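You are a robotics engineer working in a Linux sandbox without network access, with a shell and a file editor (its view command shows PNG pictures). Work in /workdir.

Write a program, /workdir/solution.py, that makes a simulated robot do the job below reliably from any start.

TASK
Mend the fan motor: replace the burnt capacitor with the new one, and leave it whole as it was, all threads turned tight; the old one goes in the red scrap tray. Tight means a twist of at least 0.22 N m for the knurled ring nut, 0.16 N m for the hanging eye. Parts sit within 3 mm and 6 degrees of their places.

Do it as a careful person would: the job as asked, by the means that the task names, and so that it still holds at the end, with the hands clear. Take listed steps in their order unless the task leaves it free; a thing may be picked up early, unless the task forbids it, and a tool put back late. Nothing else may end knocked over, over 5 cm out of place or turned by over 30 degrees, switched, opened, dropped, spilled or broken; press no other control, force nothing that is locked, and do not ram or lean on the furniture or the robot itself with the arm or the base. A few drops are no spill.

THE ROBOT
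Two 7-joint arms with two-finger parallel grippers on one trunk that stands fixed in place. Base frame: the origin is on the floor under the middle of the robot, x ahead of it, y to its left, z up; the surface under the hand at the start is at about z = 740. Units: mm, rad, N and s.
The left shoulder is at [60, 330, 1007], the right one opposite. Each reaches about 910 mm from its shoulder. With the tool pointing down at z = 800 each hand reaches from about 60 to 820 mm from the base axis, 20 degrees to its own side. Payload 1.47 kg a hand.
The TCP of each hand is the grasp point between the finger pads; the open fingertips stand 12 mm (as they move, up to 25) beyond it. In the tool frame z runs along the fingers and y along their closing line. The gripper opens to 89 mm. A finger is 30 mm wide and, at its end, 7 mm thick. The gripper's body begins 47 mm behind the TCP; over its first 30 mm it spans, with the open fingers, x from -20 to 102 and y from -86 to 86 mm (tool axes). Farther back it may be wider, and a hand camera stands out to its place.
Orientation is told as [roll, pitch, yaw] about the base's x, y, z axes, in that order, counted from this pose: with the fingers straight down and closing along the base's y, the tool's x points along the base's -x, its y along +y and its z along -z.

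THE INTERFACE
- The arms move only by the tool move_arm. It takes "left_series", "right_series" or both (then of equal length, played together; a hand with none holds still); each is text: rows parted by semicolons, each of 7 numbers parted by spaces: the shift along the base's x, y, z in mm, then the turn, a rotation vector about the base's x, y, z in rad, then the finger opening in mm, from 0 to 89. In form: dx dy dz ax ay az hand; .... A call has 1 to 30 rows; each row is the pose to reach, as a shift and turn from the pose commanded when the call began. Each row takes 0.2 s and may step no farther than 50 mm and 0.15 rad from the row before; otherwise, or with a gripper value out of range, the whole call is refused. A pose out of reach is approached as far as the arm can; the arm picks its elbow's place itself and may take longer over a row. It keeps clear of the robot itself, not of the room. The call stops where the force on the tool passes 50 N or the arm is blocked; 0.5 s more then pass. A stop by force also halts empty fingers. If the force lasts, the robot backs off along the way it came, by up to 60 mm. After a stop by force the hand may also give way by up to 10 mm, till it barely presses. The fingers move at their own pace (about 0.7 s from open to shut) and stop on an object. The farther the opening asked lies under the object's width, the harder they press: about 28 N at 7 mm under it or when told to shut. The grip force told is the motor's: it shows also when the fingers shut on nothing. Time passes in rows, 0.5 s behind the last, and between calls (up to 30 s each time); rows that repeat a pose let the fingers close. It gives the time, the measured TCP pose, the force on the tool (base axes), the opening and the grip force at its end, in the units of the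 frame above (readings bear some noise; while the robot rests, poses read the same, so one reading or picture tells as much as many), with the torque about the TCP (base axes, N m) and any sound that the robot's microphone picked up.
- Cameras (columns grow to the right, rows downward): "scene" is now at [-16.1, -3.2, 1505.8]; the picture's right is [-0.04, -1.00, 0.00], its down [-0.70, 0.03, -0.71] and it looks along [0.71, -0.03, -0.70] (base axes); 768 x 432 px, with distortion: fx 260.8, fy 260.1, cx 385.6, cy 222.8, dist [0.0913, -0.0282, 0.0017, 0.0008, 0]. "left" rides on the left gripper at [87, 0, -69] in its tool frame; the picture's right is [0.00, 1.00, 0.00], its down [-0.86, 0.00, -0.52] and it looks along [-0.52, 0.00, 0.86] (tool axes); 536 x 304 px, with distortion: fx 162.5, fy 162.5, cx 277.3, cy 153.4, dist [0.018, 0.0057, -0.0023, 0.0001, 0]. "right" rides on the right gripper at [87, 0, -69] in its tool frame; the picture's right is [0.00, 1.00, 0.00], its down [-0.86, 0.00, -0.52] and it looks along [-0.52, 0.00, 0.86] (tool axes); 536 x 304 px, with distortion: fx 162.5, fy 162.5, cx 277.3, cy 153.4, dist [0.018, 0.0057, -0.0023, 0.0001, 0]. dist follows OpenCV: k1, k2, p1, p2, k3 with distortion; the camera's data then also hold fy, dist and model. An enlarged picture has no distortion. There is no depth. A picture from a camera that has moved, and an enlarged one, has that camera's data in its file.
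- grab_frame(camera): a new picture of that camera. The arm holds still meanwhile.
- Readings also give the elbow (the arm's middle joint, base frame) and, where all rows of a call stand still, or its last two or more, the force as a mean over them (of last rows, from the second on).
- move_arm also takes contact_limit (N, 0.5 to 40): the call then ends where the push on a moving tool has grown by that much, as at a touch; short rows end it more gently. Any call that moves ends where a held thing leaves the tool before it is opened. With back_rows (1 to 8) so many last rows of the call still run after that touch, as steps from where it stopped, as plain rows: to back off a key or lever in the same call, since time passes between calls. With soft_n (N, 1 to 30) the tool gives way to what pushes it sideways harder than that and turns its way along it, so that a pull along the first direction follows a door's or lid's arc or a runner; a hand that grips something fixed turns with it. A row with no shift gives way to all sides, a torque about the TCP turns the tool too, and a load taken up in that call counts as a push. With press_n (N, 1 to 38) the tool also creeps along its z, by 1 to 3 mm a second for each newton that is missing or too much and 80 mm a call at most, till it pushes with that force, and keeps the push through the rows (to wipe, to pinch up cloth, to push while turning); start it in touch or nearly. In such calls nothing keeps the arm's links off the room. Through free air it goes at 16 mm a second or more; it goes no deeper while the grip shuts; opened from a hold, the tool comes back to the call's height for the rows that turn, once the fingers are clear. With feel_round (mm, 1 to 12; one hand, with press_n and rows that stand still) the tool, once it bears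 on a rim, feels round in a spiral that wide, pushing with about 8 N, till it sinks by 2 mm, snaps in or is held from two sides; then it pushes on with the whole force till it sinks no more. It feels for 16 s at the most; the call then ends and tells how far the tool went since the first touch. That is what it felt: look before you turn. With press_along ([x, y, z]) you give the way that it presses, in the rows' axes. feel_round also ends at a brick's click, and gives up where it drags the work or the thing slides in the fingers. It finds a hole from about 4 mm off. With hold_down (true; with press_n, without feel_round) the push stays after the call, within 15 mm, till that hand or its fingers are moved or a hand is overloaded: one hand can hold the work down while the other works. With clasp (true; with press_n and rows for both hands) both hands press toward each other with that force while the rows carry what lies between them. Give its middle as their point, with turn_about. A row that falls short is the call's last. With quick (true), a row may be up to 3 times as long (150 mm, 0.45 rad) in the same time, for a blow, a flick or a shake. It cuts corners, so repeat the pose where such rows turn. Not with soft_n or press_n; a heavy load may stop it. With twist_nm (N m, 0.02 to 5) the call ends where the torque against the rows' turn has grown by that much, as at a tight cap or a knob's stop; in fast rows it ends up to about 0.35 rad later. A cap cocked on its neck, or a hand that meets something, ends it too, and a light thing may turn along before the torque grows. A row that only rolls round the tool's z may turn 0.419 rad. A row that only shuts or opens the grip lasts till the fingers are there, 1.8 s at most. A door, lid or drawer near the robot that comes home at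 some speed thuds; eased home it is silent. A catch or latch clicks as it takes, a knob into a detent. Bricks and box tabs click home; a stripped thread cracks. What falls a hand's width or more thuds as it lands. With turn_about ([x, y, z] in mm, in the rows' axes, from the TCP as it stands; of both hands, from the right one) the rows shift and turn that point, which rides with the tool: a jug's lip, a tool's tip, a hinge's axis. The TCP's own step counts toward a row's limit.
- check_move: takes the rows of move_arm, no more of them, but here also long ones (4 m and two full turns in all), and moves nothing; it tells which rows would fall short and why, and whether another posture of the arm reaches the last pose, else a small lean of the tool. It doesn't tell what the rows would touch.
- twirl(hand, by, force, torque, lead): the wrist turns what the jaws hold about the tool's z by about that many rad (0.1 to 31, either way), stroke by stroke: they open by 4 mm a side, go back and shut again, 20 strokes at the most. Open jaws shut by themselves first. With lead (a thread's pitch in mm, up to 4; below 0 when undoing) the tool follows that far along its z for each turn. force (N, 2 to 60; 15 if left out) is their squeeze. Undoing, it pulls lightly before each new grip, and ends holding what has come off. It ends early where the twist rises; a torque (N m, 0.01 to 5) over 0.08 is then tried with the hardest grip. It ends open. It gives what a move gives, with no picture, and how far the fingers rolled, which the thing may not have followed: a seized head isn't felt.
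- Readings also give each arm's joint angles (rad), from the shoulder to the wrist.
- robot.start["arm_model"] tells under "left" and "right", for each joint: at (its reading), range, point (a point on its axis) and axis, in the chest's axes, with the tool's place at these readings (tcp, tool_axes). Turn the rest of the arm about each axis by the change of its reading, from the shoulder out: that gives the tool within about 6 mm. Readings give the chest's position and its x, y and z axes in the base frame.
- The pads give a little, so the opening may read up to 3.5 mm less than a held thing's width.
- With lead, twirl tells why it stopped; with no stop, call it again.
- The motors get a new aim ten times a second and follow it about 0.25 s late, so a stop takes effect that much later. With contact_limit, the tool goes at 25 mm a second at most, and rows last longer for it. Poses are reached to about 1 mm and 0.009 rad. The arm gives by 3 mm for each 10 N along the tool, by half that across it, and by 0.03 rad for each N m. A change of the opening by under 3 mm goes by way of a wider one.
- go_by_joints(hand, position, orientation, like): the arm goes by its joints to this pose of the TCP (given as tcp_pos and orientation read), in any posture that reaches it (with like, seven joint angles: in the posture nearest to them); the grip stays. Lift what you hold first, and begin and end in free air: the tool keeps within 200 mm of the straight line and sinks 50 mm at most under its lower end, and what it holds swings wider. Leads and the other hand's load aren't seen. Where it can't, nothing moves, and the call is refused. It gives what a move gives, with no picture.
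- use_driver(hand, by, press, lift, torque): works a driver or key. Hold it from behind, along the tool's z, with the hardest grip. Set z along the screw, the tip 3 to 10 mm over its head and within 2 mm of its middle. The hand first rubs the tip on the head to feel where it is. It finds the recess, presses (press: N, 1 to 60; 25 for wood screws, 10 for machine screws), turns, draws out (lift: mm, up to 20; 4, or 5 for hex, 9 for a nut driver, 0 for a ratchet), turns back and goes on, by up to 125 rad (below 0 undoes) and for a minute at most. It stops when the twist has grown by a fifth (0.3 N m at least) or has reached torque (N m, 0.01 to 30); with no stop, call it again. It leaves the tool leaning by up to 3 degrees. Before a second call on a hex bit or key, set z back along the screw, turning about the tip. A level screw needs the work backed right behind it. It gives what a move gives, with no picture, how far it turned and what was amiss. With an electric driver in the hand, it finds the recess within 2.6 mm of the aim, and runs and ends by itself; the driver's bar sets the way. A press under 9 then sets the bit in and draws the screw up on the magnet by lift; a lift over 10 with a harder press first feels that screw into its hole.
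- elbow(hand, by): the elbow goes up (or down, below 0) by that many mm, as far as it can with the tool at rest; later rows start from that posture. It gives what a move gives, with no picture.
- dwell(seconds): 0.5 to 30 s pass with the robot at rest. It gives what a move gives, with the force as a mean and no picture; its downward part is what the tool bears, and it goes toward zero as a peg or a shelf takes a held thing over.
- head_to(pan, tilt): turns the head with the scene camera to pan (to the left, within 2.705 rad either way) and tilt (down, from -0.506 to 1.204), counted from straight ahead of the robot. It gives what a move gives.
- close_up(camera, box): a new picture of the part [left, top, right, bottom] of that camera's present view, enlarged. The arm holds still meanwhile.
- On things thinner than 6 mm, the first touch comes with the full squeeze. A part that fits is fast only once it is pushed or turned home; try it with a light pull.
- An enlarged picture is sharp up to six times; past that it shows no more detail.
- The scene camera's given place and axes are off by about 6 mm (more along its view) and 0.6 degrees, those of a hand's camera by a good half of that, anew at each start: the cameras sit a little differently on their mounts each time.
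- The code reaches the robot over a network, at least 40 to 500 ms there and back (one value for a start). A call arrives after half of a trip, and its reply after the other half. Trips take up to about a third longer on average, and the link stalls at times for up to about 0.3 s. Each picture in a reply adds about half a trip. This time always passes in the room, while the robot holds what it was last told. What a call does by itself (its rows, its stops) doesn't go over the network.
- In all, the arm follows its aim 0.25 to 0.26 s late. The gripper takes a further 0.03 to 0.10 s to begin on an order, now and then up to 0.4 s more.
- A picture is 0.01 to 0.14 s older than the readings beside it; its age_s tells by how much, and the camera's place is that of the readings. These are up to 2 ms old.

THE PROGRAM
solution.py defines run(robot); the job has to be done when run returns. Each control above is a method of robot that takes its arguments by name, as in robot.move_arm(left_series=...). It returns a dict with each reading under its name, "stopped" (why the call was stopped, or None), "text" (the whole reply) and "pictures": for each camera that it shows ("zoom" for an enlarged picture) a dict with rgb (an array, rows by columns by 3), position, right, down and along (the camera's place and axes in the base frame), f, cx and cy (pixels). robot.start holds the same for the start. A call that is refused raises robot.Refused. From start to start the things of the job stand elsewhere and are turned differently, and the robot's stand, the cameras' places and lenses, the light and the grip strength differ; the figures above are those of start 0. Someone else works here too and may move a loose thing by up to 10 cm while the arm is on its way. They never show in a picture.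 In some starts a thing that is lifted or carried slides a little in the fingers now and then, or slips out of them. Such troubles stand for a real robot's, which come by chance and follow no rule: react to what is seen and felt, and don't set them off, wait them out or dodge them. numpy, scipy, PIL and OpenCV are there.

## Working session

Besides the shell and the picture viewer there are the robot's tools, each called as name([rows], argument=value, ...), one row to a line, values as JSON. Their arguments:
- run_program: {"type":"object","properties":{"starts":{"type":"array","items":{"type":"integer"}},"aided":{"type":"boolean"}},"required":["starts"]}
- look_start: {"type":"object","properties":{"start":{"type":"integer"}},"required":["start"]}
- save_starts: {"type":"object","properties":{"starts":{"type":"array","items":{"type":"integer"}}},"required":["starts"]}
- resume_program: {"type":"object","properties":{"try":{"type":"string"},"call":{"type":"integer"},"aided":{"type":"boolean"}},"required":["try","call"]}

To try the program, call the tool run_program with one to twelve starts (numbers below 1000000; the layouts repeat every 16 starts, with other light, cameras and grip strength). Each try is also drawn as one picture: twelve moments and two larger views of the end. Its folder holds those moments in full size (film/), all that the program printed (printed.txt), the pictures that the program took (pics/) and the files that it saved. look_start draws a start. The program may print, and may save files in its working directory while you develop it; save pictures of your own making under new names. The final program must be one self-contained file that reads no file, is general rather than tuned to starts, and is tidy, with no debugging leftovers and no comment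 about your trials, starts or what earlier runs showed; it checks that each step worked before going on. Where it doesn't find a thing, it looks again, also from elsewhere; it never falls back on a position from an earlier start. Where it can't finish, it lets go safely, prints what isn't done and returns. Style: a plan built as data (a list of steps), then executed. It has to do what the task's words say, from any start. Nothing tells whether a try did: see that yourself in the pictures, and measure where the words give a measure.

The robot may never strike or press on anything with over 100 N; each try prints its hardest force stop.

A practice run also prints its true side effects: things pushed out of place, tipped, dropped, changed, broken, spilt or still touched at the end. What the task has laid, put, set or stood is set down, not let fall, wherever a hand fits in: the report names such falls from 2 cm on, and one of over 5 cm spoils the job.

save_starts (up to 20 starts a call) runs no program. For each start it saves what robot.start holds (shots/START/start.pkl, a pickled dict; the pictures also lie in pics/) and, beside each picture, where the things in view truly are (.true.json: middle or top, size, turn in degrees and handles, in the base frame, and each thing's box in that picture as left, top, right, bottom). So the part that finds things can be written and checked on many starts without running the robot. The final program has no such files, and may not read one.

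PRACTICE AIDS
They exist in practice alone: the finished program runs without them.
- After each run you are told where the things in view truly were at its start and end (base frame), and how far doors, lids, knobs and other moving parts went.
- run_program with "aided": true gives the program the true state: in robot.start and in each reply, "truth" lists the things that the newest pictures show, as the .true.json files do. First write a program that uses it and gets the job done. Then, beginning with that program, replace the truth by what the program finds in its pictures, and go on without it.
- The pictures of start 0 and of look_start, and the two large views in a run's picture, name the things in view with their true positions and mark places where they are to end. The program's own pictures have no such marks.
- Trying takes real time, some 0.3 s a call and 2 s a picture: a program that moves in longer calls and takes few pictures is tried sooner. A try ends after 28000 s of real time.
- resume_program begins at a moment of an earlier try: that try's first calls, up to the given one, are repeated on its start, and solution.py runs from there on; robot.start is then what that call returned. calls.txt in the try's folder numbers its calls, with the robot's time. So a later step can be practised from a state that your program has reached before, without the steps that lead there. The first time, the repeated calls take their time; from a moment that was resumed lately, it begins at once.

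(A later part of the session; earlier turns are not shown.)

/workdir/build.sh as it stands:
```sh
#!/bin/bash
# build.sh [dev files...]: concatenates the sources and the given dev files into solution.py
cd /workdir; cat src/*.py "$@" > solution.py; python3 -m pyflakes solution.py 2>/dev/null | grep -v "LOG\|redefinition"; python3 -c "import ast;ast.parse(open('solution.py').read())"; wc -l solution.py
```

run_program(starts=[48,49,52,53,56,58], aided=true)

```text
start 48: the program ran to its end; ended at 2702 s after 1381 calls; force stops 0; side effects: none; picture: runs/023_start48/film.png
truly, at the start (base frame, mm): canopy middle [700.0, 150.0, 840.0], turned -90.0 degrees; new capacitor middle [556.0, 76.0, 754.0], turned -96.0 degrees; knurled ring nut middle [700.0, 150.0, 884.0], turned -90.0 degrees; hanging eye middle [700.0, 150.0, 920.0], turned -90.0 degrees; fan scrap tray top [730.0, -210.0, 744.0], turned -90.0 degrees
truly, at the end (base frame, mm): canopy middle [699.0, 150.0, 840.0], turned -78.0 degrees; new capacitor middle [669.0, 150.0, 820.0], turned -90.0 degrees; knurled ring nut middle [701.0, 150.0, 884.0], turned -100.0 degrees; hanging eye middle [573.0, 140.0, 749.0], turned -137.0 degrees; burnt capacitor middle [740.0, -209.0, 758.0], turned 90.0 degrees; fan scrap tray top [730.0, -210.0, 744.0], turned -90.0 degrees
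[95] Trouble: the hanging eye slipped out of the fingers.
[212] Trouble: the burnt capacitor slipped out of the fingers.
[257] Trouble: the new capacitor slipped out of the fingers.
[381] Trouble: the new capacitor did not go home.
[420] Trouble: the clip slipped out of the fingers.
[465] Trouble: the canopy slipped out of the fingers.
[525] Trouble: the ring nut slipped out of the fingers.
[693] Trouble: the ring nut is not tight.
[836] Trouble: the ring nut is not tight.
[974] Trouble: the ring nut is not tight.
[1106] Trouble: the ring nut is not tight.
[1242] Trouble: the ring nut is not tight.
[1379] Trouble: the ring nut is not tight.
[1381] Not done: screw on the ring nut and tighten it; screw on the hanging eye and tighten it.

start 49: the program ran to its end; ended at 1110 s after 594 calls; force stops 0; side effects: none; picture: runs/023_start49/film.png
truly, at the start (base frame, mm): canopy middle [600.0, 150.0, 840.0], turned -90.0 degrees; new capacitor middle [496.0, -126.0, 754.0], turned -133.0 degrees; knurled ring nut middle [600.0, 150.0, 884.0], turned -90.0 degrees; hanging eye middle [600.0, 150.0, 920.0], turned -90.0 degrees; fan scrap tray top [642.0, -92.0, 744.0], turned 92.0 degrees
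truly, at the end (base frame, mm): canopy middle [601.0, 150.0, 840.0], turned -87.0 degrees; new capacitor middle [569.0, 150.0, 820.0], turned -90.0 degrees; knurled ring nut middle [600.0, 150.0, 884.0], turned -169.0 degrees; hanging eye middle [600.0, 150.0, 920.0], turned 92.0 degrees; burnt capacitor middle [652.0, -90.0, 753.0], turned -88.0 degrees; fan scrap tray top [642.0, -92.0, 744.0], turned 92.0 degrees
[91] Trouble: the hanging eye slipped out of the fingers.
[169] Trouble: the canopy slipped out of the fingers.
[208] Trouble: the burnt capacitor slipped out of the fingers.
[216] Trouble: the fingers cannot get at the burnt capacitor.
[225] Trouble: the fingers cannot get at the burnt capacitor.
[230] Trouble: the fingers cannot get at the burnt capacitor.
[268] Trouble: the new capacitor slipped out of the fingers.
[314] Trouble: the clip slipped out of the fingers.
[375] Trouble: the fingers missed the canopy.
[422] Trouble: the ring nut slipped out of the fingers.
[594] The fan motor is mended.

start 52: the program ran to its end; ended at 1081 s after 546 calls; force stops 0; side effects: none; picture: runs/023_start52/film.png
truly, at the start (base frame, mm): canopy middle [600.0, 250.0, 840.0], turned -90.0 degrees; new capacitor middle [600.0, 50.0, 754.0], turned 164.0 degrees; knurled ring nut middle [600.0, 250.0, 884.0], turned -90.0 degrees; hanging eye middle [600.0, 250.0, 920.0], turned -90.0 degrees; fan scrap tray top [560.0, -54.0, 744.0], turned -180.0 degrees
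truly, at the end (base frame, mm): canopy middle [601.0, 249.0, 840.0], turned -88.0 degrees; new capacitor middle [569.0, 250.0, 820.0], turned -90.0 degrees; knurled ring nut middle [600.0, 250.0, 884.0], turned -7.0 degrees; hanging eye middle [472.0, 201.0, 749.0], turned 2.0 degrees; burnt capacitor middle [569.0, -53.0, 758.0], turned 180.0 degrees; fan scrap tray top [560.0, -54.0, 744.0], turned -180.0 degrees
[173] Trouble: the canopy slipped out of the fingers.
[198] Trouble: the clip slipped out of the fingers.
[225] Trouble: the burnt capacitor slipped out of the fingers.
[389] Trouble: the ring nut slipped out of the fingers.
[422] Trouble: the ring nut is nowhere to be seen.
[516] Trouble: the hanging eye slipped out of the fingers.
[524] Trouble: the fingers cannot get at the hanging eye.
[529] Trouble: the fingers cannot get at the hanging eye.
[533] Trouble: the fingers cannot get at the hanging eye.
[537] Trouble: the fingers cannot get at the hanging eye.
[541] Trouble: the fingers cannot get at the hanging eye.
[545] Trouble: the fingers cannot get at the hanging eye.
[546] Not done: screw on the hanging eye and tighten it.

start 53: the program ran to its end; ended at 559 s after 302 calls; force stops 0; side effects: none; picture: runs/023_start53/film.png
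truly, at the start (base frame, mm): canopy middle [600.0, 200.0, 840.0], turned -90.0 degrees; new capacitor middle [480.0, 43.0, 754.0], turned 42.0 degrees; knurled ring nut middle [600.0, 200.0, 884.0], turned -90.0 degrees; hanging eye middle [600.0, 200.0, 920.0], turned -90.0 degrees; fan scrap tray top [630.0, -160.0, 744.0], turned -90.0 degrees
truly, at the end (base frame, mm): canopy middle [600.0, 200.0, 840.0], turned -90.0 degrees; new capacitor middle [480.0, 43.0, 754.0], turned 42.0 degrees; knurled ring nut middle [996.0, 757.0, 746.0], turned -123.0 degrees; hanging eye middle [405.0, 199.0, 766.0], turned -97.0 degrees; fan scrap tray top [630.0, -160.0, 744.0], turned -90.0 degrees
[143] Trouble: the ring nut slipped out of the fingers.
[170] Trouble: the ring nut is nowhere to be seen.
[197] Trouble: the ring nut is nowhere to be seen.
[223] Trouble: the ring nut is nowhere to be seen.
[249] Trouble: the ring nut is nowhere to be seen.
[275] Trouble: the ring nut is nowhere to be seen.
[301] Trouble: the ring nut is nowhere to be seen.
[302] Not done: unscrew the ring nut; lift off the canopy; find the socket; pull off the clip; lay the burnt capacitor in the scrap tray; plug in the new capacitor; push on the clip; put on the canopy; screw on the ring nut and tighten it; screw on the hanging eye and tighten it.

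start 56: the program ran to its end; ended at 1364 s after 730 calls; force stops 1, the hardest at 50 N; side effects: none; picture: runs/023_start56/film.png
truly, at the start (base frame, mm): canopy middle [600.0, 150.0, 840.0], turned -90.0 degrees; new capacitor middle [675.0, -12.0, 754.0], turned -18.0 degrees; knurled ring nut middle [600.0, 150.0, 884.0], turned -90.0 degrees; hanging eye middle [600.0, 150.0, 920.0], turned -90.0 degrees; fan scrap tray top [630.0, -210.0, 744.0], turned -90.0 degrees
truly, at the end (base frame, mm): canopy middle [601.0, 150.0, 840.0], turned -60.0 degrees; new capacitor middle [569.0, 150.0, 820.0], turned -90.0 degrees; knurled ring nut middle [600.0, 150.0, 884.0], turned 110.0 degrees; hanging eye middle [600.0, 150.0, 920.0], turned 91.0 degrees; burnt capacitor middle [625.0, -210.0, 753.0], turned 89.0 degrees; fan scrap tray top [630.0, -210.0, 744.0], turned -90.0 degrees
[161] Trouble: the ring nut slipped out of the fingers.
[194] Trouble: the clip slipped out of the fingers.
[216] Trouble: the burnt capacitor slipped out of the fingers.
[224] Trouble: the fingers cannot get at the burnt capacitor.
[233] Trouble: the fingers cannot get at the burnt capacitor.
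[259] Trouble: the fingers missed the burnt capacitor.
[296] Trouble: the fingers missed the burnt capacitor.
[397] Trouble: the canopy slipped out of the fingers.
[424] Trouble: the right hand did not get to its goal.
[428] Trouble: the right hand did not get to its goal.
[465] Trouble: the canopy does not go into its place.
[515] Trouble: the ring nut slipped out of the fingers.
[618] Trouble: the hanging eye slipped out of the fingers.
[730] The fan motor is mended.

start 58: the program ran to its end; ended at 348 s after 159 calls; force stops 0; side effects: fan ring is still touched; picture: runs/023_start58/film.png
truly, at the start (base frame, mm): canopy middle [700.0, 300.0, 840.0], turned -90.0 degrees; new capacitor middle [583.0, 229.0, 754.0], turned -73.0 degrees; knurled ring nut middle [700.0, 300.0, 884.0], turned -90.0 degrees; hanging eye middle [700.0, 300.0, 920.0], turned -90.0 degrees; fan scrap tray top [569.0, 72.0, 744.0], turned 140.0 degrees
truly, at the end (base frame, mm): canopy middle [700.0, 300.0, 840.0], turned -90.0 degrees; new capacitor middle [583.0, 229.0, 754.0], turned -73.0 degrees; knurled ring nut middle [700.0, 300.0, 1004.0], turned 114.0 degrees; hanging eye middle [518.0, 314.0, 766.0], turned -58.0 degrees; fan scrap tray top [569.0, 72.0, 744.0], turned 140.0 degrees; leaflet middle [918.0, 200.0, 873.0], turned -96.0 degrees; red scrap tray middle [569.0, 72.0, 755.0], turned 140.0 degrees
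[146] Trouble: there is no room for the ring nut.
[147] Trouble: there is no room for the ring nut.
[148] Trouble: there is no room for the ring nut.
[149] Trouble: there is no room for the ring nut.
[150] Trouble: there is no room for the ring nut.
[151] Trouble: there is no room for the ring nut.
[152] Trouble: there is no room for the ring nut.
[153] Trouble: there is no room for the ring nut.
[154] Trouble: there is no room for the ring nut.
[155] Trouble: there is no room for the ring nut.
[156] Trouble: there is no room for the ring nut.
[157] Trouble: there is no room for the ring nut.
[158] Trouble: there is no room for the ring nut.
[159] Trouble: there is no room for the ring nut.
[159] Not done: unscrew the ring nut; lift off the canopy; find the socket; pull off the clip; lay the burnt capacitor in the scrap tray; plug in the new capacitor; push on the clip; put on the canopy; screw on the ring nut and tighten it; screw on the hanging eye and tighten it.
```

```bash
cd /workdir && ls && wc -l src/* dev/* && cat build.sh && ls runs | tail -30
```

```text
build.sh
dev
pics
runs
shots
solution.py
src
start0
    252 src/10_motion.py
    116 src/20_parts.py
    170 src/30_sight.py
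    130 src/35_match.py
    153 src/40_bench.py
     83 src/50_mover.py
    179 src/55_finder.py
    171 src/60_handler.py
    215 src/70_job.py
     48 src/80_plan.py
     55 dev/aided.py
  15354 dev/all.png
    112 dev/base.py
     51 dev/cal.py
     24 dev/cal2.py
     21 dev/cal3.py
     38 dev/ds.py
     17 dev/e1.py
     92 dev/e10.py
     28 dev/e11.py
     18 dev/e2.py
     24 dev/e3.py
     19 dev/e4.py
     42 dev/e5.py
     39 dev/e6.py
     54 dev/e7.py
     71 dev/e8.py
     47 dev/e9.py
     15 dev/fits.py
     26 dev/inject.py
     54 dev/log.py
   4520 dev/m.png
     20 dev/mont.py
    120 dev/motion_old.py
     22 dev/negs.py
     21 dev/rec.py
     16 dev/refit.py
     13 dev/short.py
      0 dev/src_v1
     18 dev/t_chart.py
     19 dev/t_col.py
     34 dev/t_col2.py
     14 dev/t_eye.py
     33 dev/t_fit.py
     22 dev/t_held.py
     34 dev/t_plan.py
     25 dev/t_shape.py
     44 dev/watch.py
  22693 totalwc: dev/src_v1: Is a directory
```

```bash
cd /workdir && cat src/10_motion.py src/20_parts.py
```

```text
"""Replaces the burnt capacitor of a fan motor and puts the motor together again.

The plan at the end of the file lists the steps. Units are mm, rad and N, in the robot's base frame.
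"""
import itertools
import math
from dataclasses import dataclass
from functools import cache, cached_property

import cv2
import numpy as np
from scipy.optimize import least_squares, minimize
from scipy.spatial.transform import Rotation

X, Y, UP = np.eye(3)
TOOL_DOWN = np.diag([-1.0, 1.0, -1.0])
ROUND = math.pi / 12
SWINGS = sorted(np.arange(-6, 6) * 2 * ROUND, key=abs)
ROLL_LIMIT = 2.75  # of the wrist, to either side
ARM_LENGTH = 643.0  # from the shoulder to the wrist, nearly stretched


class Trouble(Exception):
    """A step did not work out."""


class Dropped(Trouble):
    """A part has left the fingers."""

    def __init__(self, part, pose):
        super().__init__(f"the {part.name} slipped out of the fingers")
        self.part, self.pose = part, pose


# ---------------------------------------------------------------- geometry

def wrap(angle):
    return (angle + math.pi) % (2 * math.pi) - math.pi


def turn(vector):
    return Rotation.from_rotvec(vector).as_matrix()


def turn_vector(axes):
    return Rotation.from_matrix(axes).as_rotvec()


def rot_z(angle):
    return turn([0.0, 0.0, angle])


def rot_y(angle):
    return turn([0.0, angle, 0.0])


def unit(vector):
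    return np.asarray(vector, float) / np.linalg.norm(vector)


def level_distance(a, b):
    return np.linalg.norm(a[..., :2] - b[..., :2], axis=-1)


@dataclass(frozen=True, eq=False)
class Pose:
    """A place with three axes (the columns of a rotation matrix)."""
    pos: np.ndarray
    axes: np.ndarray

    def __matmul__(self, other):
        return Pose(self.carry(other.pos), self.axes @ other.axes)

    def inverse(self):
        return Pose(-self.axes.T @ self.pos, self.axes.T)

    def carry(self, points):
        return np.asarray(points, float) @ self.axes.T + self.pos

    def shifted(self, delta):
        return Pose(self.pos + delta, self.axes)

    def spun(self, angle):
        return Pose(self.pos, rot_z(angle) @ self.axes)

    @property
    def yaw(self):
        return math.atan2(-self.axes[0, 1], self.axes[1, 1])


def upright(pos, yaw=0.0):
    return Pose(np.array(pos, float), rot_z(yaw))


def tool_pose(pos, yaw, lean=0.0):
    """The tool pointing down, turned by yaw; a positive lean raises the camera side."""
    return Pose(np.array(pos, float), rot_z(yaw) @ rot_y(lean) @ TOOL_DOWN)


# ---------------------------------------------------------------- the arms

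def fingertip(opening):
    """How far the fingertips stand beyond the TCP at an opening."""
    return float(np.interp(opening, [0, 10, 25, 40, 55, 70, 89], [24.3, 25.2, 25.3, 24.2, 22.1, 18.9, 12.5]))


@cache
def hand_points(*openings):
    """Points on the outline of the fingers, the gripper's body and the wrist, in the tool frame."""
    fingers = [(x, side * (opening / 2 + out), fingertip(opening) - back)
               for opening in openings for x in (-15, -5, 5, 15) for side in (-1, 1)
               for out, back in ((0, 0), (8, 0), (17, 18), (26, 33), (34, 48))]
    body = [(x, y, -47) for x in (-20, 0, 20) for y in np.linspace(-86, 86, 9)]
    camera = [(x, y, z) for x in (40, 60, 80, 102) for y in (-40, -20, 0, 20, 40) for z in (-47, -90)]
    wrist = [(r * math.cos(a), r * math.sin(a), z) for r, z in ((52, -100), (62, -170), (62, -250))
             for a in np.arange(16) * math.pi / 8]
    return np.array(fingers + body + camera + wrist, float)


class Hand:
    """One arm: its latest readings, its moves and what it holds."""

    def __init__(self, robot, side):
        self.robot, self.side = robot, side
        self.sign = 1.0 if side == "left" else -1.0
        self.shoulder = np.array([60.0, 330.0 * self.sign, 1007.0])
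        self.load, self.hold, self.load_width = None, None, 0.0
        self.snapped = False  # whether a catch was heard since the last grip
        self.missed = []      # poses that the arm did not get to
        self.read(robot.start)
        self.grip = min(self.opening, 89.0)

    def read(self, reply):
        side = self.side
        self.pos = np.array(reply[side + "_tcp_pos"], float)
        self.pose = Pose(self.pos, Rotation.from_euler("xyz", reply[side + "_orientation"]).as_matrix() @ TOOL_DOWN)
        self.opening = reply[side + "_opening"]
        self.twist = reply[side + "_ft_torque"][2]
        self.wrist_roll = self.sign * reply[side + "_joint angles"][6]
        self.stopped = reply["stopped"]
        self.snapped |= "snap" in reply["text"]

    def bearing(self, pos):
        return math.atan2(pos[1] - self.shoulder[1], pos[0] - self.shoulder[0])

    def roll_for(self, pose):
        """The wrist's roll at a pose: 0 with the camera facing away from the shoulder."""
        return wrap(pose.yaw - self.bearing(pose.pos) - math.pi + 0.25 * self.sign) - 0.25 * self.sign

    def swing_to(self, goal):
        """The turn about the vertical that takes the tool to a pose with the wrist within its range."""
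        roll = self.wrist_roll + wrap(self.roll_for(self.pose) - self.wrist_roll)
        return self.roll_for(goal) - roll + wrap(self.bearing(goal.pos) - self.bearing(self.pos))

    def stretch_for(self, pose):
        """The distance from the shoulder to the wrist joint at a pose."""
        wrist = pose.carry([0, 0, -247]) - self.shoulder
        along = wrist @ pose.axes[:, 2]
        return math.hypot(along, np.linalg.norm(wrist - along * pose.axes[:, 2]) - 76)

    def reaches(self, pose):
        if any(level_distance(pose.pos, miss.pos) < 40 and np.abs(pose.axes - miss.axes).max() < 0.2 for miss in self.missed):
            return False
        return 210 < self.stretch_for(pose) < ARM_LENGTH - 13 and -3.15 < self.sign * self.roll_for(pose) < 2.6

    def drawn_in(self, pose):
        """A pose, shifted toward the shoulder as far as it lies out of reach."""
        return pose.shifted(max(self.stretch_for(pose) - ARM_LENGTH, 0) * 1.15 * unit((self.shoulder - pose.pos) * [1, 1, 0]))

    def expect(self, goal):
        """Checks that the tool is about at a pose."""
        if np.linalg.norm(goal.pos - self.pos) > 12 or np.abs(goal.axes - self.pose.axes).max() > 0.1:
            self.missed.append(goal)
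            raise Trouble(f"the {self.side} hand did not get to its goal")

    def rest_pose(self):
        pos = self.shoulder + [210, 210 * self.sign, 143]
        return tool_pose(pos, self.bearing(pos) + math.pi + np.clip(self.wrist_roll, -2.0, 2.0))

    def outline(self):
        """Points on the hand and on what it holds, in the tool frame."""
        points = hand_points(round(self.opening), round(self.opening if self.load else self.grip))
        return np.vstack([points, self.hold.carry(self.load.points)]) if self.load else points

    def play(self, rows, **options):
        text = "; ".join(" ".join(f"{value:.4f}" for value in [*row, self.grip]) for row in rows)
        try:
            self.read(self.robot.move_arm(**{self.side + "_series": text}, **options))
        except self.robot.Refused as refusal:
            raise Trouble(f"a move of the {self.side} arm was refused: {refusal}")
        if self.load and self.opening < max(0.5 * self.load_width, self.load_width - 9):
            part, self.load = self.load, None
            raise Dropped(part, self.pose @ self.hold)

    def stay(self, rows=1, **options):
        self.play([[0.0] * 6] * rows, **options)

    def set_grip(self, opening):
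        self.grip = opening
        self.stay()

    def shift(self, delta, step=40.0, **options):
        count = min(max(1, math.ceil(np.linalg.norm(delta) / step)), 30)
        self.play([[*(delta * k / count), 0, 0, 0] for k in range(1, count + 1)], **options)

    def roll(self, angle, rise=0.0, step=0.41, rest=0, **options):
        count = max(1, math.ceil(abs(angle) / step))
        rows = [[0, 0, rise * k / count, 0, 0, angle * k / count] for k in range(1, count + 1)]
        self.play(rows + rows[-1:] * rest, **options)

    def way_to(self, goal, swing):
        """The straight way to a pose, rolling by about the swing, as a function of 0..1; and the angle turned."""
        start = self.pose
        tilt = Rotation.align_vectors([goal.axes[:, 2]], [start.axes[:, 2]])[0].as_rotvec()
        swing += wrap(-turn_vector(start.axes.T @ turn(-tilt) @ goal.axes)[2] - swing)

        def way(t):
            return Pose(start.pos + t * (goal.pos - start.pos), turn(tilt * t) @ start.axes @ rot_z(-swing * t))
        return way, abs(swing) + np.linalg.norm(tilt)

    def go(self, goal, swing=0.0, step=45.0, **options):
        """Moves straight to a pose; tells whether it got there."""
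        for _ in range(4):
            way, angle = self.way_to(goal, swing)
            count = max(1, math.ceil(np.linalg.norm(goal.pos - self.pos) / step), math.ceil(angle / 0.14))
            poses = [way(k / count) for k in range(1, min(count, 20 if angle > 2.8 else 30) + 1)]
            self.play([[*(p.pos - self.pos), *turn_vector(p.axes @ self.pose.axes.T)] for p in poses], **options)
            if self.stopped or len(poses) == count and np.linalg.norm(goal.pos - self.pos) < 8:
                return not self.stopped
            swing *= 1 - len(poses) / count
        return False

    def settle(self, goal, within=0.5, tries=3):
        """Takes out the small error that a move leaves."""
        self.expect(goal)
        for _ in range(tries):
            error, twist = goal.pos - self.pos, turn_vector(goal.axes @ self.pose.axes.T)
            if np.abs(error / [1, 1, 1.5]).max() < within and np.abs(twist).max() < 0.012:
                break
            self.play([[*(0.8 * error), *(0.8 * twist)]])

    def lower(self, depth, force=4.0):
        """Goes down till something is felt; tells whether it was."""
        end = self.pos[2] - depth
        self.shift(-depth * UP, step=2.5, contact_limit=force)
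        return bool(self.stopped) or self.pos[2] > end + 3

    def comes_up(self):
        """Tries a light pull; tells whether the held part follows."""
        height = self.pos[2]
        self.shift(6 * UP, step=2, contact_limit=6)
        return self.pos[2] > height + 3


# ---------------------------------------------------------------- the things

def block(x, y, z):
    return np.array(list(itertools.product(x, y, z)), float)


def turned(*profile):
    """A round body about z, from (radius, height) pairs."""
    angles = np.arange(32) * math.pi / 16
    return np.array([(r * math.cos(a), r * math.sin(a), z) for r, z in profile for a in angles])


def ring(radius, wire, height):
    """A ring in the x-z plane, as a chain of convex pieces."""
    section = turned((wire, 0.0))[::2] + [radius, 0, 0]
    sections = [section @ rot_y(a).T + height * UP for a in np.arange(17) * math.pi / 8]
    return [np.vstack(pair) for pair in zip(sections, sections[1:])]


def ball(middle, radius):
    return np.asarray(middle) + radius * np.vstack([np.eye(3), -np.eye(3)])


def diameters(height, width):
    return tuple((height, rot_z(angle) @ Y, width) for angle in np.arange(12) * math.pi / 12)


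@dataclass(frozen=True, eq=False)
class Part:
    """A loose thing. Its frame: origin in the middle of its foot, z up, y along the fingers' closing line."""
    name: str
    pieces: list         # its shape, as convex clouds of points
    tint: str
    period: float        # the turn about z after which it is the same again
    toppled: tuple = ()  # the turns about x and y (degrees) by which it can lie otherwise than upright
    pinches: tuple = ()  # where fingers can hold it: height, closing line, width; the first is used on the motor
    grip: float = 0.0    # on the motor: the TCP over its foot,
    opening: float = 0.0  # and the opening of the fingers round it
    seat: tuple = ()     # its foot on the motor: from the shaft, and over the table
    way_out: tuple = ()  # from the seat: toward the shoulder, and up
    push: float = 5.0    # the force that brings it down there
    pitch: float = 0.0   # of its thread,
    thread: float = 0.0  # and how far over the seat that begins
    tight: float = 0.0   # N m

    @cached_property
    def points(self):
        return np.vstack(self.pieces)

    @cached_property
    def height(self):
        return self.points[:, 2].max()

    @cached_property
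    def middle(self):
        return self.height / 2 * UP

    @cached_property
    def radius(self):
        return np.linalg.norm(self.points - self.middle, axis=1).max()

    @cached_property
    def size(self):
        return np.prod(np.ptp(self.points, axis=0)) ** (1 / 3)

    @property
    def width(self):
        return self.pinches[0][2]

    def resting(self, axes, place):
        """Its pose with these axes when it rests with its middle over a place."""
        return Pose(place - [*(axes @ self.middle)[:2], (self.points @ axes[2]).min()], axes)

    def ways_to_rest(self, place):
        """Poses in which it may rest at a place, in steps of 15 degrees."""
        poses = [self.resting(rot_z(yaw), place) for yaw in np.arange(0, self.period - 0.01, ROUND)]
        for angles in self.toppled:
            axes = turn(np.radians([*angles, 0]))
            poses += [self.resting(rot_z(yaw) @ axes, place) for yaw in np.arange(24) * ROUND]
        return poses


CAPACITOR = dict(pieces=[block((-9, 9), (-19, 19), (0, 28))], pinches=((16, Y, 38), (16, X, 18), (14, UP, 28)),
                 grip=35, opening=54, seat=(-31, 66), way_out=((0, 24),), push=18.0)
EYE = Part("hanging eye", [turned((11, 0), (11, 16)), *ring(15, 4, 32)], "steel", math.pi,
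           toppled=((102, 0),), pinches=((32, Y, 8), (32, X, 38)),
           grip=46, opening=55, seat=(0, 154), way_out=((0, 26),), pitch=1.25, thread=4.5, tight=0.16)
NUT = Part("ring nut", [turned((18, 0), (18, 12))], "brass", ROUND,
           toppled=((0, 90),), pinches=diameters(6, 36) + ((6, UP, 12),),
           grip=25.7, opening=52, seat=(0, 138), way_out=((0, 42),), pitch=1.5, thread=9.0, tight=0.22)
CANOPY = Part("canopy", [turned((59.5, 0), (59.5, 28), (52, 44), (20, 58)), turned((19.75, 50), (19.75, 76))], "cream", ROUND,
              toppled=((0, 90), (0, 135)), pinches=diameters(68, 39.5),
              grip=83, opening=58, seat=(0, 62), way_out=((0, 50), (30, 88), (32, 120)))
CLIP = Part("clip", [block((-6, 6), (-26, 26), (29, 32)), block((-6, 6), (-26, -23.3), (0, 32)),
                     block((-6, 6), (23.3, 26), (0, 32))], "orange", math.pi,
            toppled=((0, 90), (0, 180), (90, 0)), pinches=((20, Y, 52), (30, X, 12)),
            grip=36, opening=66, seat=(-31, 66), way_out=((0, 42),), push=18.0)
OLD = Part("burnt capacitor", tint="burnt", period=math.pi, toppled=((0, 90), (90, 0)), **CAPACITOR)
NEW = Part("new capacitor", tint="blue", period=2 * math.pi, toppled=((0, 90), (90, 0), (0, 180)), **CAPACITOR)
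TRAY = Part("scrap tray", [block((-47, 47), (-62, 62), (0, 4)),
                           *(block((45 * side, 50 * side), (-60, 60), (2, 30)) for side in (-1, 1)),
                           *(block((-45, 45), (60 * side, 65 * side), (2, 30)) for side in (-1, 1))], "red", math.pi)

# Patches on the new capacitor's top: the middle and the ends of the large line of print, and the blanks beside the small one.
PRINT = [block(np.linspace(*x, 6), np.outer((-1, 1), np.linspace(*y, 8)).ravel(), (28,))[None]
         for x, y in (((0, 6), (0, 11)), ((2, 6), (12, 15.5)), ((-6, -2), (12, 15.5)))]

BOARD_HEIGHT, HOUSING_HEIGHT, TRAY_FLOOR = 13.0, 62.0, 4.0
BOARD = [block((-100, 100), (-110, 110), (0, BOARD_HEIGHT)), block((-12, 12), (-128, 128), (0, 8))]
HOUSING = [turned((91, 0), (91, HOUSING_HEIGHT)),
           *(block((80, 110), (-17, 17), (0, 34)) @ rot_z(k * 2 * math.pi / 3) for k in range(3))]
FITTINGS = [turned((9, 0), (9, 168)), block((-44, -18), (-23, 23), (0, 74))]  # the shaft and the socket
VENT_COUNT, VENT_RADIUS = 24, 67.5
LEAFLET_SLOPE, LEAFLET_HEIGHT = 2.8, 270.0
```

```bash
cd /workdir && cat src/60_handler.py src/70_job.py src/80_plan.py
```

```text
# ---------------------------------------------------------------- picking up and setting down

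@dataclass(frozen=True, eq=False)
class Grasp:
    hand: Hand
    tool: Pose            # in the part's frame
    width: float
    opening: float
    tipping: float = 0.0  # the turn about the closing line before the part is set down

    def fits(self, pose, terrain):
        tool = pose @ self.tool
        return self.hand.reaches(tool) and overlap(terrain, tool.carry(hand_points(self.width, self.opening))) < -0.5


def plain_grasps(hand, part, pose):
    """The grasps with which an upright part goes on to the motor, the deeper ones first."""
    yaws = sorted(np.arange(0, 2 * math.pi - 0.01, part.period), key=lambda yaw: abs(hand.roll_for(pose.spun(yaw))))
    opening = part.opening if hand.side == "left" else min(part.width + 36, 89)
    return [Grasp(hand, tool_pose((part.grip + less) * UP, yaw), part.width, opening)
            for less in ((0, 5) if part.seat[0] else (0,)) for yaw in yaws]


def level_pinches(part, pose):
    """The pinches of a resting part that have a level closing line: the point, the tool's yaw and the width."""
    for (height, line, width), side in itertools.product(part.pinches, (1, -1)):
        x, y, z = side * pose.axes @ line
        if abs(z) < 0.3:
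            yield height * UP, math.atan2(-x, y), width


def pinch_grasp(hand, part, pose, pinch, lean, tipping=0.0, deepest=6, skew=0.0):
    """The grasp whose pads cover a pinch best, with the fingertips clear of the table before and after the tipping."""
    point, yaw, width = pinch
    axes = pose.axes.T @ tool_pose(point, yaw + skew, lean).axes
    aside, depth = (values.ravel() for values in np.mgrid[-12:13, -3:deepest + 1])
    cover = np.minimum(depth, 15 - np.abs(aside)) - 0.01 * np.abs(aside)
    for up, corner in itertools.product((pose.axes[2], turn(-tipping * axes[:, 1]) @ pose.axes[2]), (-15, 15)):
        heights = (point + np.outer(corner - aside, axes[:, 0]) + np.outer(depth, axes[:, 2])) @ up
        cover[heights < (part.points @ up).min() + 1.3] = -math.inf
    best = np.argmax(cover)
    tool = Pose(point - axes @ [aside[best], 0, fingertip(width) - depth[best]], axes)
    return Grasp(hand, tool, width, min(width + (22 if hand.side == "left" else 36) + 30 * abs(skew), 89), tipping)


def tipping_grasps(hand, part, pose):
    """The grasps by which a toppled part can be turned upright, or else on to its side."""
    grasps = []
    for pinch in level_pinches(part, pose):
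        x, y, z = pose.axes[:, 2] @ rot_z(pinch[1])
        angle = math.atan2(-x, z) % (2 * math.pi)
        if abs(y) < 0.3 and 0.1 < angle < 3.6:
            tipping = min(angle, 1.7) if angle < 2.7 else math.pi / 2
            grasps.append(pinch_grasp(hand, part, pose, pinch, -0.36 * tipping, tipping))
    return grasps


def any_grasps(hands, part, pose):
    """The grasps by which a part can be taken to a better place. A flat part turns to suit fingers that close askew."""
    choices = itertools.product((0.0, 0.2, -0.2, 0.4, -0.4, 0.6, -0.6), (0.0, 0.3, -0.3, 0.55, -0.55), (6, 1), hands)
    for lean, skew, deepest, hand in sorted(choices, key=lambda choice: abs(choice[0]) + abs(choice[1])):
        for pinch in level_pinches(part, pose):
            if pinch[2] < 20 or not skew:
                yield pinch_grasp(hand, part, pose, pinch, lean, deepest=deepest, skew=skew)


class Handler(Finder):
    """Picks parts up and sets them down."""

    def close_on(self, hand, part, width):
        opening = hand.grip
        hand.set_grip(0.0)
        if not width - 4.5 < hand.opening < width + 2.5:
            self.bench.lose(part)
            hand.set_grip(opening)
            raise Trouble(f"the fingers missed the {part.name}")
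        hold = hand.pose.inverse() @ self.bench.poses.pop(part)
        hand.load, hand.load_width, hand.hold = part, width, hold.shifted(-hold.carry(part.middle) * Y)
        hand.snapped = False

    def let_go(self, hand, pose, opening):
        part, hand.load = hand.load, None
        self.bench.poses[part] = pose
        hand.set_grip(opening)

    def pick(self, part, grasp):
        hand, pose = grasp.hand, self.bench.poses[part]
        hand.grip = grasp.opening
        self.come_down(hand, pose @ grasp.tool, part)
        self.close_on(hand, part, grasp.width)
        hand.shift(22 * UP, step=8)

    def set_down(self, hand, pose):
        """Lowers the held part till it rests, and lets it go."""
        part, tool = hand.load, pose @ hand.hold.inverse()
        self.travel(hand, tool.shifted(25 * UP))
        if not hand.lower(hand.pos[2] - tool.pos[2] + 12):
            raise Trouble(f"the {part.name} found nothing to rest on")
        error = hand.pos - tool.pos
        self.let_go(hand, pose.shifted(error * [1, 1, 0]), hand.load_width + 12)
        hand.shift(45 * UP, step=15)
        if abs(error[2]) > 5:
            self.confirm(part, hand)

    def useful_grasps(self, part, pose, taker):
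        """The grasps that bring a part into the taker's hand as it is needed, or nearer to that."""
        if pose.axes[2, 2] > 0.99:
            return plain_grasps(taker, part, pose)
        if part is OLD:
            return [pinch_grasp(taker, part, pose, pinch, 0.0) for pinch in level_pinches(part, pose)]
        return tipping_grasps(taker, part, pose)

    def choose_grasp(self, part, taker, hands):
        """A grasp for one of the hands, or None; and whether it is the one that the taker needs."""
        pose = self.bench.poses[part]
        useful = self.useful_grasps(part, pose, taker) if taker in hands else []
        for grasps, margins in ((useful, (12, 4)), (any_grasps(hands, part, pose), (12, 4, 0))):
            for terrain, grasp in itertools.product((self.bench.terrain(margin, [part]) for margin in margins), grasps):
                if grasp.fits(pose, terrain):
                    return grasp, grasps is useful and not grasp.tipping
        return None, False

    def spot_for(self, hand, taker, tipping):
        """A pose on the table for the held part, from which the taker can go on."""
        part, terrain = hand.load, self.bench.terrain(15)
        axes = turn(tipping * hand.pose.axes[:, 1]) @ hand.pose.axes @ hand.hold.axes
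        if axes[2, 2] > 0.99:
            axes = rot_z(Pose(hand.pos, axes).yaw)
        placing = Grasp(hand, hand.hold.inverse(), hand.load_width, hand.load_width + 12)
        grasps = self.useful_grasps(part, Pose(hand.pos, axes), taker)
        spots = self.bench.spots(part.radius + 50)
        for spot in spots[np.argsort(level_distance(spots, hand.pos))]:
            if all(280 < level_distance(spot, arm.shoulder) < 630 for arm in (hand, taker)):
                for swing in SWINGS:
                    pose = part.resting(rot_z(swing) @ axes, spot)
                    if (1.0 if tipping > 0.8 else -1.0) < abs(hand.roll_for(pose @ placing.tool)) < 2.3 and placing.fits(pose, terrain):
                        if not grasps or any(abs(taker.roll_for(pose @ g.tool)) < 2.2 and g.fits(pose, terrain) for g in grasps):
                            return pose
        raise Trouble(f"there is no room for the {part.name}")

    def park(self, hand, taker, tipping=0.0):
        self.set_down(hand, self.spot_for(hand, taker, tipping))

    def fetch(self, part, taker):
        """Gets a part into the taker's hand; if need be it is first turned upright or taken to a better place."""
        hands = sorted(self.hands, key=lambda hand: hand is not taker)
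        for _ in range(8):
            grasp, _ = self.choose_grasp(part, taker, hands)
            if not grasp:
                self.bench.lose(part)
                break
            self.confirm(part, grasp.hand, (self.bench.poses[part] @ grasp.tool).yaw)
            grasp, needed = self.choose_grasp(part, taker, hands)
            if grasp and self.working in (self.left, grasp.hand):
                self.pick(part, grasp)
                if needed:
                    return
                self.park(grasp.hand, taker, grasp.tipping)
        raise Trouble(f"the fingers cannot get at the {part.name}")

    def free_hands(self):
        """Sets down what the hands hold; what is fast on the motor is let go there."""
        for hand in self.hands:
            if part := hand.load:
                if hand.comes_up():
                    self.park(hand, hand)
                else:
                    self.let_go(hand, hand.pose @ hand.hold, hand.load_width + 16)
                    self.bench.lose(part)


# ---------------------------------------------------------------- the work on the motor

LOOSEN, TIGHTEN = 1, -1


class Job(Handler):
    """The left hand does the work on the motor; the right one helps with what is out of its reach."""

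    def way_out(self, part):
        inward = unit((self.left.shoulder - self.bench.motor.pos) * [1, 1, 0])
        return [aside * inward + up * UP for aside, up in part.way_out]

    def grip_on_seat(self, part, direction=LOOSEN):
        """Grips a part on the motor, with room for the wrist to roll in a direction."""
        hand, pose = self.left, self.bench.poses[part]
        tools = [tool_pose(pose.pos + part.grip * UP, pose.yaw + yaw) for yaw in np.arange(0, 2 * math.pi - 0.01, part.period)]
        if part.seat[0]:
            tool = min(tools, key=lambda tool: abs(wrap(tool.yaw - self.bench.motor.yaw)))
        else:
            tool = min((tool for tool in tools if direction * hand.roll_for(tool) > -2.2), key=lambda tool: direction * hand.roll_for(tool))
        hand.grip = part.opening
        self.come_down(hand, tool, part)
        self.close_on(hand, part, part.width)

    def let_go_on_seat(self, part, height=0.0):
        foot = self.bench.seat(part).pos + height * UP
        self.let_go(self.left, upright(foot, (self.left.pose @ self.left.hold).yaw), part.opening)

    def regrip(self, part, height, direction):
        """Opens, rolls back as far as the wrist allows and grips the threaded part again."""
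        hand = self.left
        self.let_go_on_seat(part, height)
        back = -direction * part.period * math.floor((direction * hand.wrist_roll + ROLL_LIMIT + 0.1) / part.period)
        tool = tool_pose(self.bench.poses[part].pos + part.grip * UP, hand.pose.yaw + back)
        hand.roll(back)
        hand.settle(tool, tries=2)
        self.close_on(hand, part, part.width)

    # ------------------------------------------------------------ taking apart

    def unscrew(self, part, height):
        hand = self.left
        for _ in range(16):
            angle = ROLL_LIMIT - hand.wrist_roll
            rise = part.pitch * angle / (2 * math.pi)
            hand.roll(angle, rise, soft_n=2)
            height += rise
            if hand.comes_up():
                return
            self.regrip(part, height, LOOSEN)
        raise Trouble(f"the {part.name} does not come off its thread")

    def lift_out(self, part):
        hand = self.left
        seated = self.bench.seat(part).pos - hand.pose.axes @ hand.hold.pos
        for offset in self.way_out(part):
            if seated[2] + offset[2] > hand.pos[2] and not hand.go(Pose(seated + offset, hand.pose.axes), step=10):
                hand.stay(4)
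                raise Trouble(f"the {part.name} does not come off")

    def take_off(self, part):
        height = self.bench.poses[part].pos[2] - self.bench.seat(part).pos[2]
        self.grip_on_seat(part)
        if part.pitch:
            self.unscrew(part, height)
        else:
            self.left.shift(9 * UP, step=1.5)
        self.lift_out(part)

    def put_aside(self, part):
        """Takes a part off the motor and stands it on the table."""
        bench = self.bench
        self.search(part)
        if bench.on_seat(part):
            self.take_off(part)
        elif bench.poses[part].carry(part.points)[:, 2].min() > bench.level + 5:
            self.fetch(part, self.left)
        else:
            return
        self.park(self.left, self.left)

    def tray_place(self, hand, hold, axes):
        """A pose in the tray for the burnt capacitor, held in a way, or None; and how far the hand has to lean for it."""
        tray, terrain = self.bench.poses[TRAY], self.bench.terrain(8, [OLD])
        placing = Grasp(hand, hold.inverse(), OLD.width, OLD.width + 12)
        inward = unit((hand.shoulder - tray.pos) * [1, 1, 0])
        square = tray.yaw - Pose(tray.pos, axes @ hold.axes.T).yaw
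        for lean, nearer, quarter in itertools.product((0.0, 0.2, 0.4), (0, 12), (0, 2, 1, 3)):
            turned_axes = turn(lean * np.cross(UP, inward)) @ rot_z(square + quarter * math.pi / 2) @ axes
            pose = OLD.resting(turned_axes, tray.pos + TRAY_FLOOR * UP + nearer * inward)
            if placing.fits(pose, terrain) and abs(hand.roll_for(pose @ placing.tool)) < 2.6:
                return pose, lean
        return None, math.inf

    def scrap(self):
        """Lays the burnt capacitor in the tray and looks that it is there."""
        bench = self.bench
        self.search(TRAY)
        self.search(OLD)
        if not bench.in_tray(OLD):
            hand = min(self.hands, key=lambda hand: self.tray_place(hand, tool_pose(OLD.grip * UP, 0).inverse(), np.eye(3))[1])
            if bench.on_seat(OLD):
                self.take_off(OLD)
                if hand is not self.left:
                    self.park(self.left, hand)
            if not hand.load:
                self.fetch(OLD, hand)
            self.confirm(TRAY, hand)
            pose, _ = self.tray_place(hand, hand.hold, hand.pose.axes @ hand.hold.axes)
            if not pose:
                raise Trouble("the scrap tray is out of reach")
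            self.set_down(hand, pose)
        self.confirm(OLD, self.working)
        if not bench.in_tray(OLD):
            bench.lose(TRAY)
            raise Trouble("the burnt capacitor is not in the tray")

    # ------------------------------------------------------------ putting together

    def bring_over(self, part):
        """Brings the held part over its seat; gives the tool's pose for the part seated."""
        hand, seat = self.left, self.bench.seat(part)
        spins = sorted(np.arange(0, 2 * math.pi - 0.01, part.period), key=lambda spin: abs(wrap(spin)))
        goals = [seat.spun(spin) @ hand.hold.inverse() for spin in spins]
        if part.pitch:
            goal = max((goal for goal in goals if hand.roll_for(goal) < 2.1), key=hand.roll_for)
        elif part.seat[0]:
            goal = min(goals, key=lambda goal: abs(wrap(goal.yaw - seat.yaw)))
        else:
            goal = next(goal for goal in goals if -3.0 < hand.roll_for(goal) < 2.5)
        first, *others = [goal.shifted(offset) for offset in self.way_out(part)[::-1]]
        self.travel(hand, first)
        for tool in others:
            hand.go(tool, step=6, contact_limit=5)
        return goal

    def sink_in(self, part, goal):
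        """Lowers the held part on to its seat, or to the start of its thread; tells whether it got there."""
        hand, end = self.left, goal.pos[2] + part.thread

        def is_down():
            return hand.snapped or hand.pos[2] < end + 3.5
        hand.settle(goal.shifted(self.way_out(part)[0]), within=0.8)
        if not hand.lower(hand.pos[2] - end - 12):
            hand.settle(goal.shifted((part.thread + 12) * UP), within=0.4)
            hand.lower(16)
        for _ in range(4):
            height = hand.pos[2]
            hand.stay(10, press_n=part.push, soft_n=3)
            if is_down():
                return True
            if hand.pos[2] > height - 3:
                break
        hand.stay(3, press_n=max(part.push, 8), feel_round=5)
        return is_down() or "held from two sides" in (hand.stopped or "")

    def offer(self, part):
        goal = self.bring_over(part)
        if self.left.stopped or not self.sink_in(part, goal):
            self.lift_out(part)
            raise Trouble(f"the {part.name} does not go into its place")

    def push_home(self, part):
        """Lets go and presses on the part; tells whether it is home."""
        if self.left.load:
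            self.let_go_on_seat(part)
        return abs(self.touch_top(part, 15, part.push)) < 2.5 and (self.left.snapped or part is CANOPY)

    def run_down(self, part):
        """Turns a part down its thread till the twist rises; tells whether it then stands on its seat."""
        hand = self.left
        for _ in range(3):
            if not hand.load:
                self.grip_on_seat(part, TIGHTEN)
            for _ in range(16):
                hand.roll(-ROLL_LIMIT - hand.wrist_roll, step=0.3, press_n=4, soft_n=2, twist_nm=0.1)
                if hand.stopped:
                    break
                self.regrip(part, 1.5, TIGHTEN)
            caught = bool(hand.stopped)
            self.let_go_on_seat(part, 1.0)
            if abs(self.touch_top(part, 22, 4.0)) < 2.5:
                return True
            if not caught:
                break
        return False

    def tighten(self, part):
        """Turns a part on in small steps till the twist has twice been well over what is asked, or once far over it."""
        hand, twists = self.left, [0.0, 0.0]
        self.grip_on_seat(part, TIGHTEN)
        for _ in range(24):
            hand.roll(-0.05, rest=3)
            twists = sorted([*twists, hand.twist])[-2:]
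            if twists[0] > part.tight + 0.08 or twists[1] > part.tight + 0.2:
                break
        self.let_go_on_seat(part)
        hand.shift(25 * UP, step=10)
        if np.mean(twists) < part.tight + 0.04:
            raise Trouble(f"the {part.name} is not tight")

    def mount(self, part):
        """Puts a part in its place on the motor and makes it fast."""
        self.search(part)
        if not self.bench.on_seat(part):
            self.fetch(part, self.left)
            self.offer(part)
        if not (self.run_down(part) if part.pitch else self.push_home(part)):
            self.bench.lose(part)
            self.put_aside(part)
            raise Trouble(f"the {part.name} did not go home")
        if part.pitch:
            self.tighten(part)


# ---------------------------------------------------------------- the plan

PLAN = [
    ("chart the table", Job.survey),
    ("measure the motor", Job.measure_motor),
    ("note how the hanging eye stands", Job.note_eye),
    ("find the new capacitor", Job.search, NEW),
    ("find the scrap tray", Job.search, TRAY),
    ("unscrew the hanging eye", Job.put_aside, EYE),
    ("unscrew the ring nut", Job.put_aside, NUT),
    ("lift off the canopy", Job.put_aside, CANOPY),
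    ("find the socket", Job.see_socket),
    ("pull off the clip", Job.put_aside, CLIP),
    ("lay the burnt capacitor in the scrap tray", Job.scrap),
    ("plug in the new capacitor", Job.mount, NEW),
    ("push on the clip", Job.mount, CLIP),
    ("put on the canopy", Job.mount, CANOPY),
    ("screw on the ring nut and tighten it", Job.mount, NUT),
    ("screw on the hanging eye and tighten it", Job.mount, EYE),
    ("take the hands clear", Job.rest),
]
ATTEMPTS = 7


def carry_out(job, action, *arguments):
    """Tries a step, each time from the state that the last trouble left; tells whether it is done."""
    for _ in range(ATTEMPTS):
        try:
            job.free_hands()
            action(job, *arguments)
            return True
        except Exception as trouble:  # whatever it is, the hands have to get the chance to let go safely
            print(f"Trouble: {trouble}.")
            if isinstance(trouble, Dropped):
                job.bench.lose(trouble.part, trouble.pose)
    return False


def run(robot):
    job = Job(robot)
    for index, (_, action, *arguments) in enumerate(PLAN):
        if not carry_out(job, action, *arguments):
            carry_out(job, Job.rest)
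            print("Not done: " + "; ".join(name for name, *_ in PLAN[index:-1]) + ".")
            return
    print("The fan motor is mended.")
```

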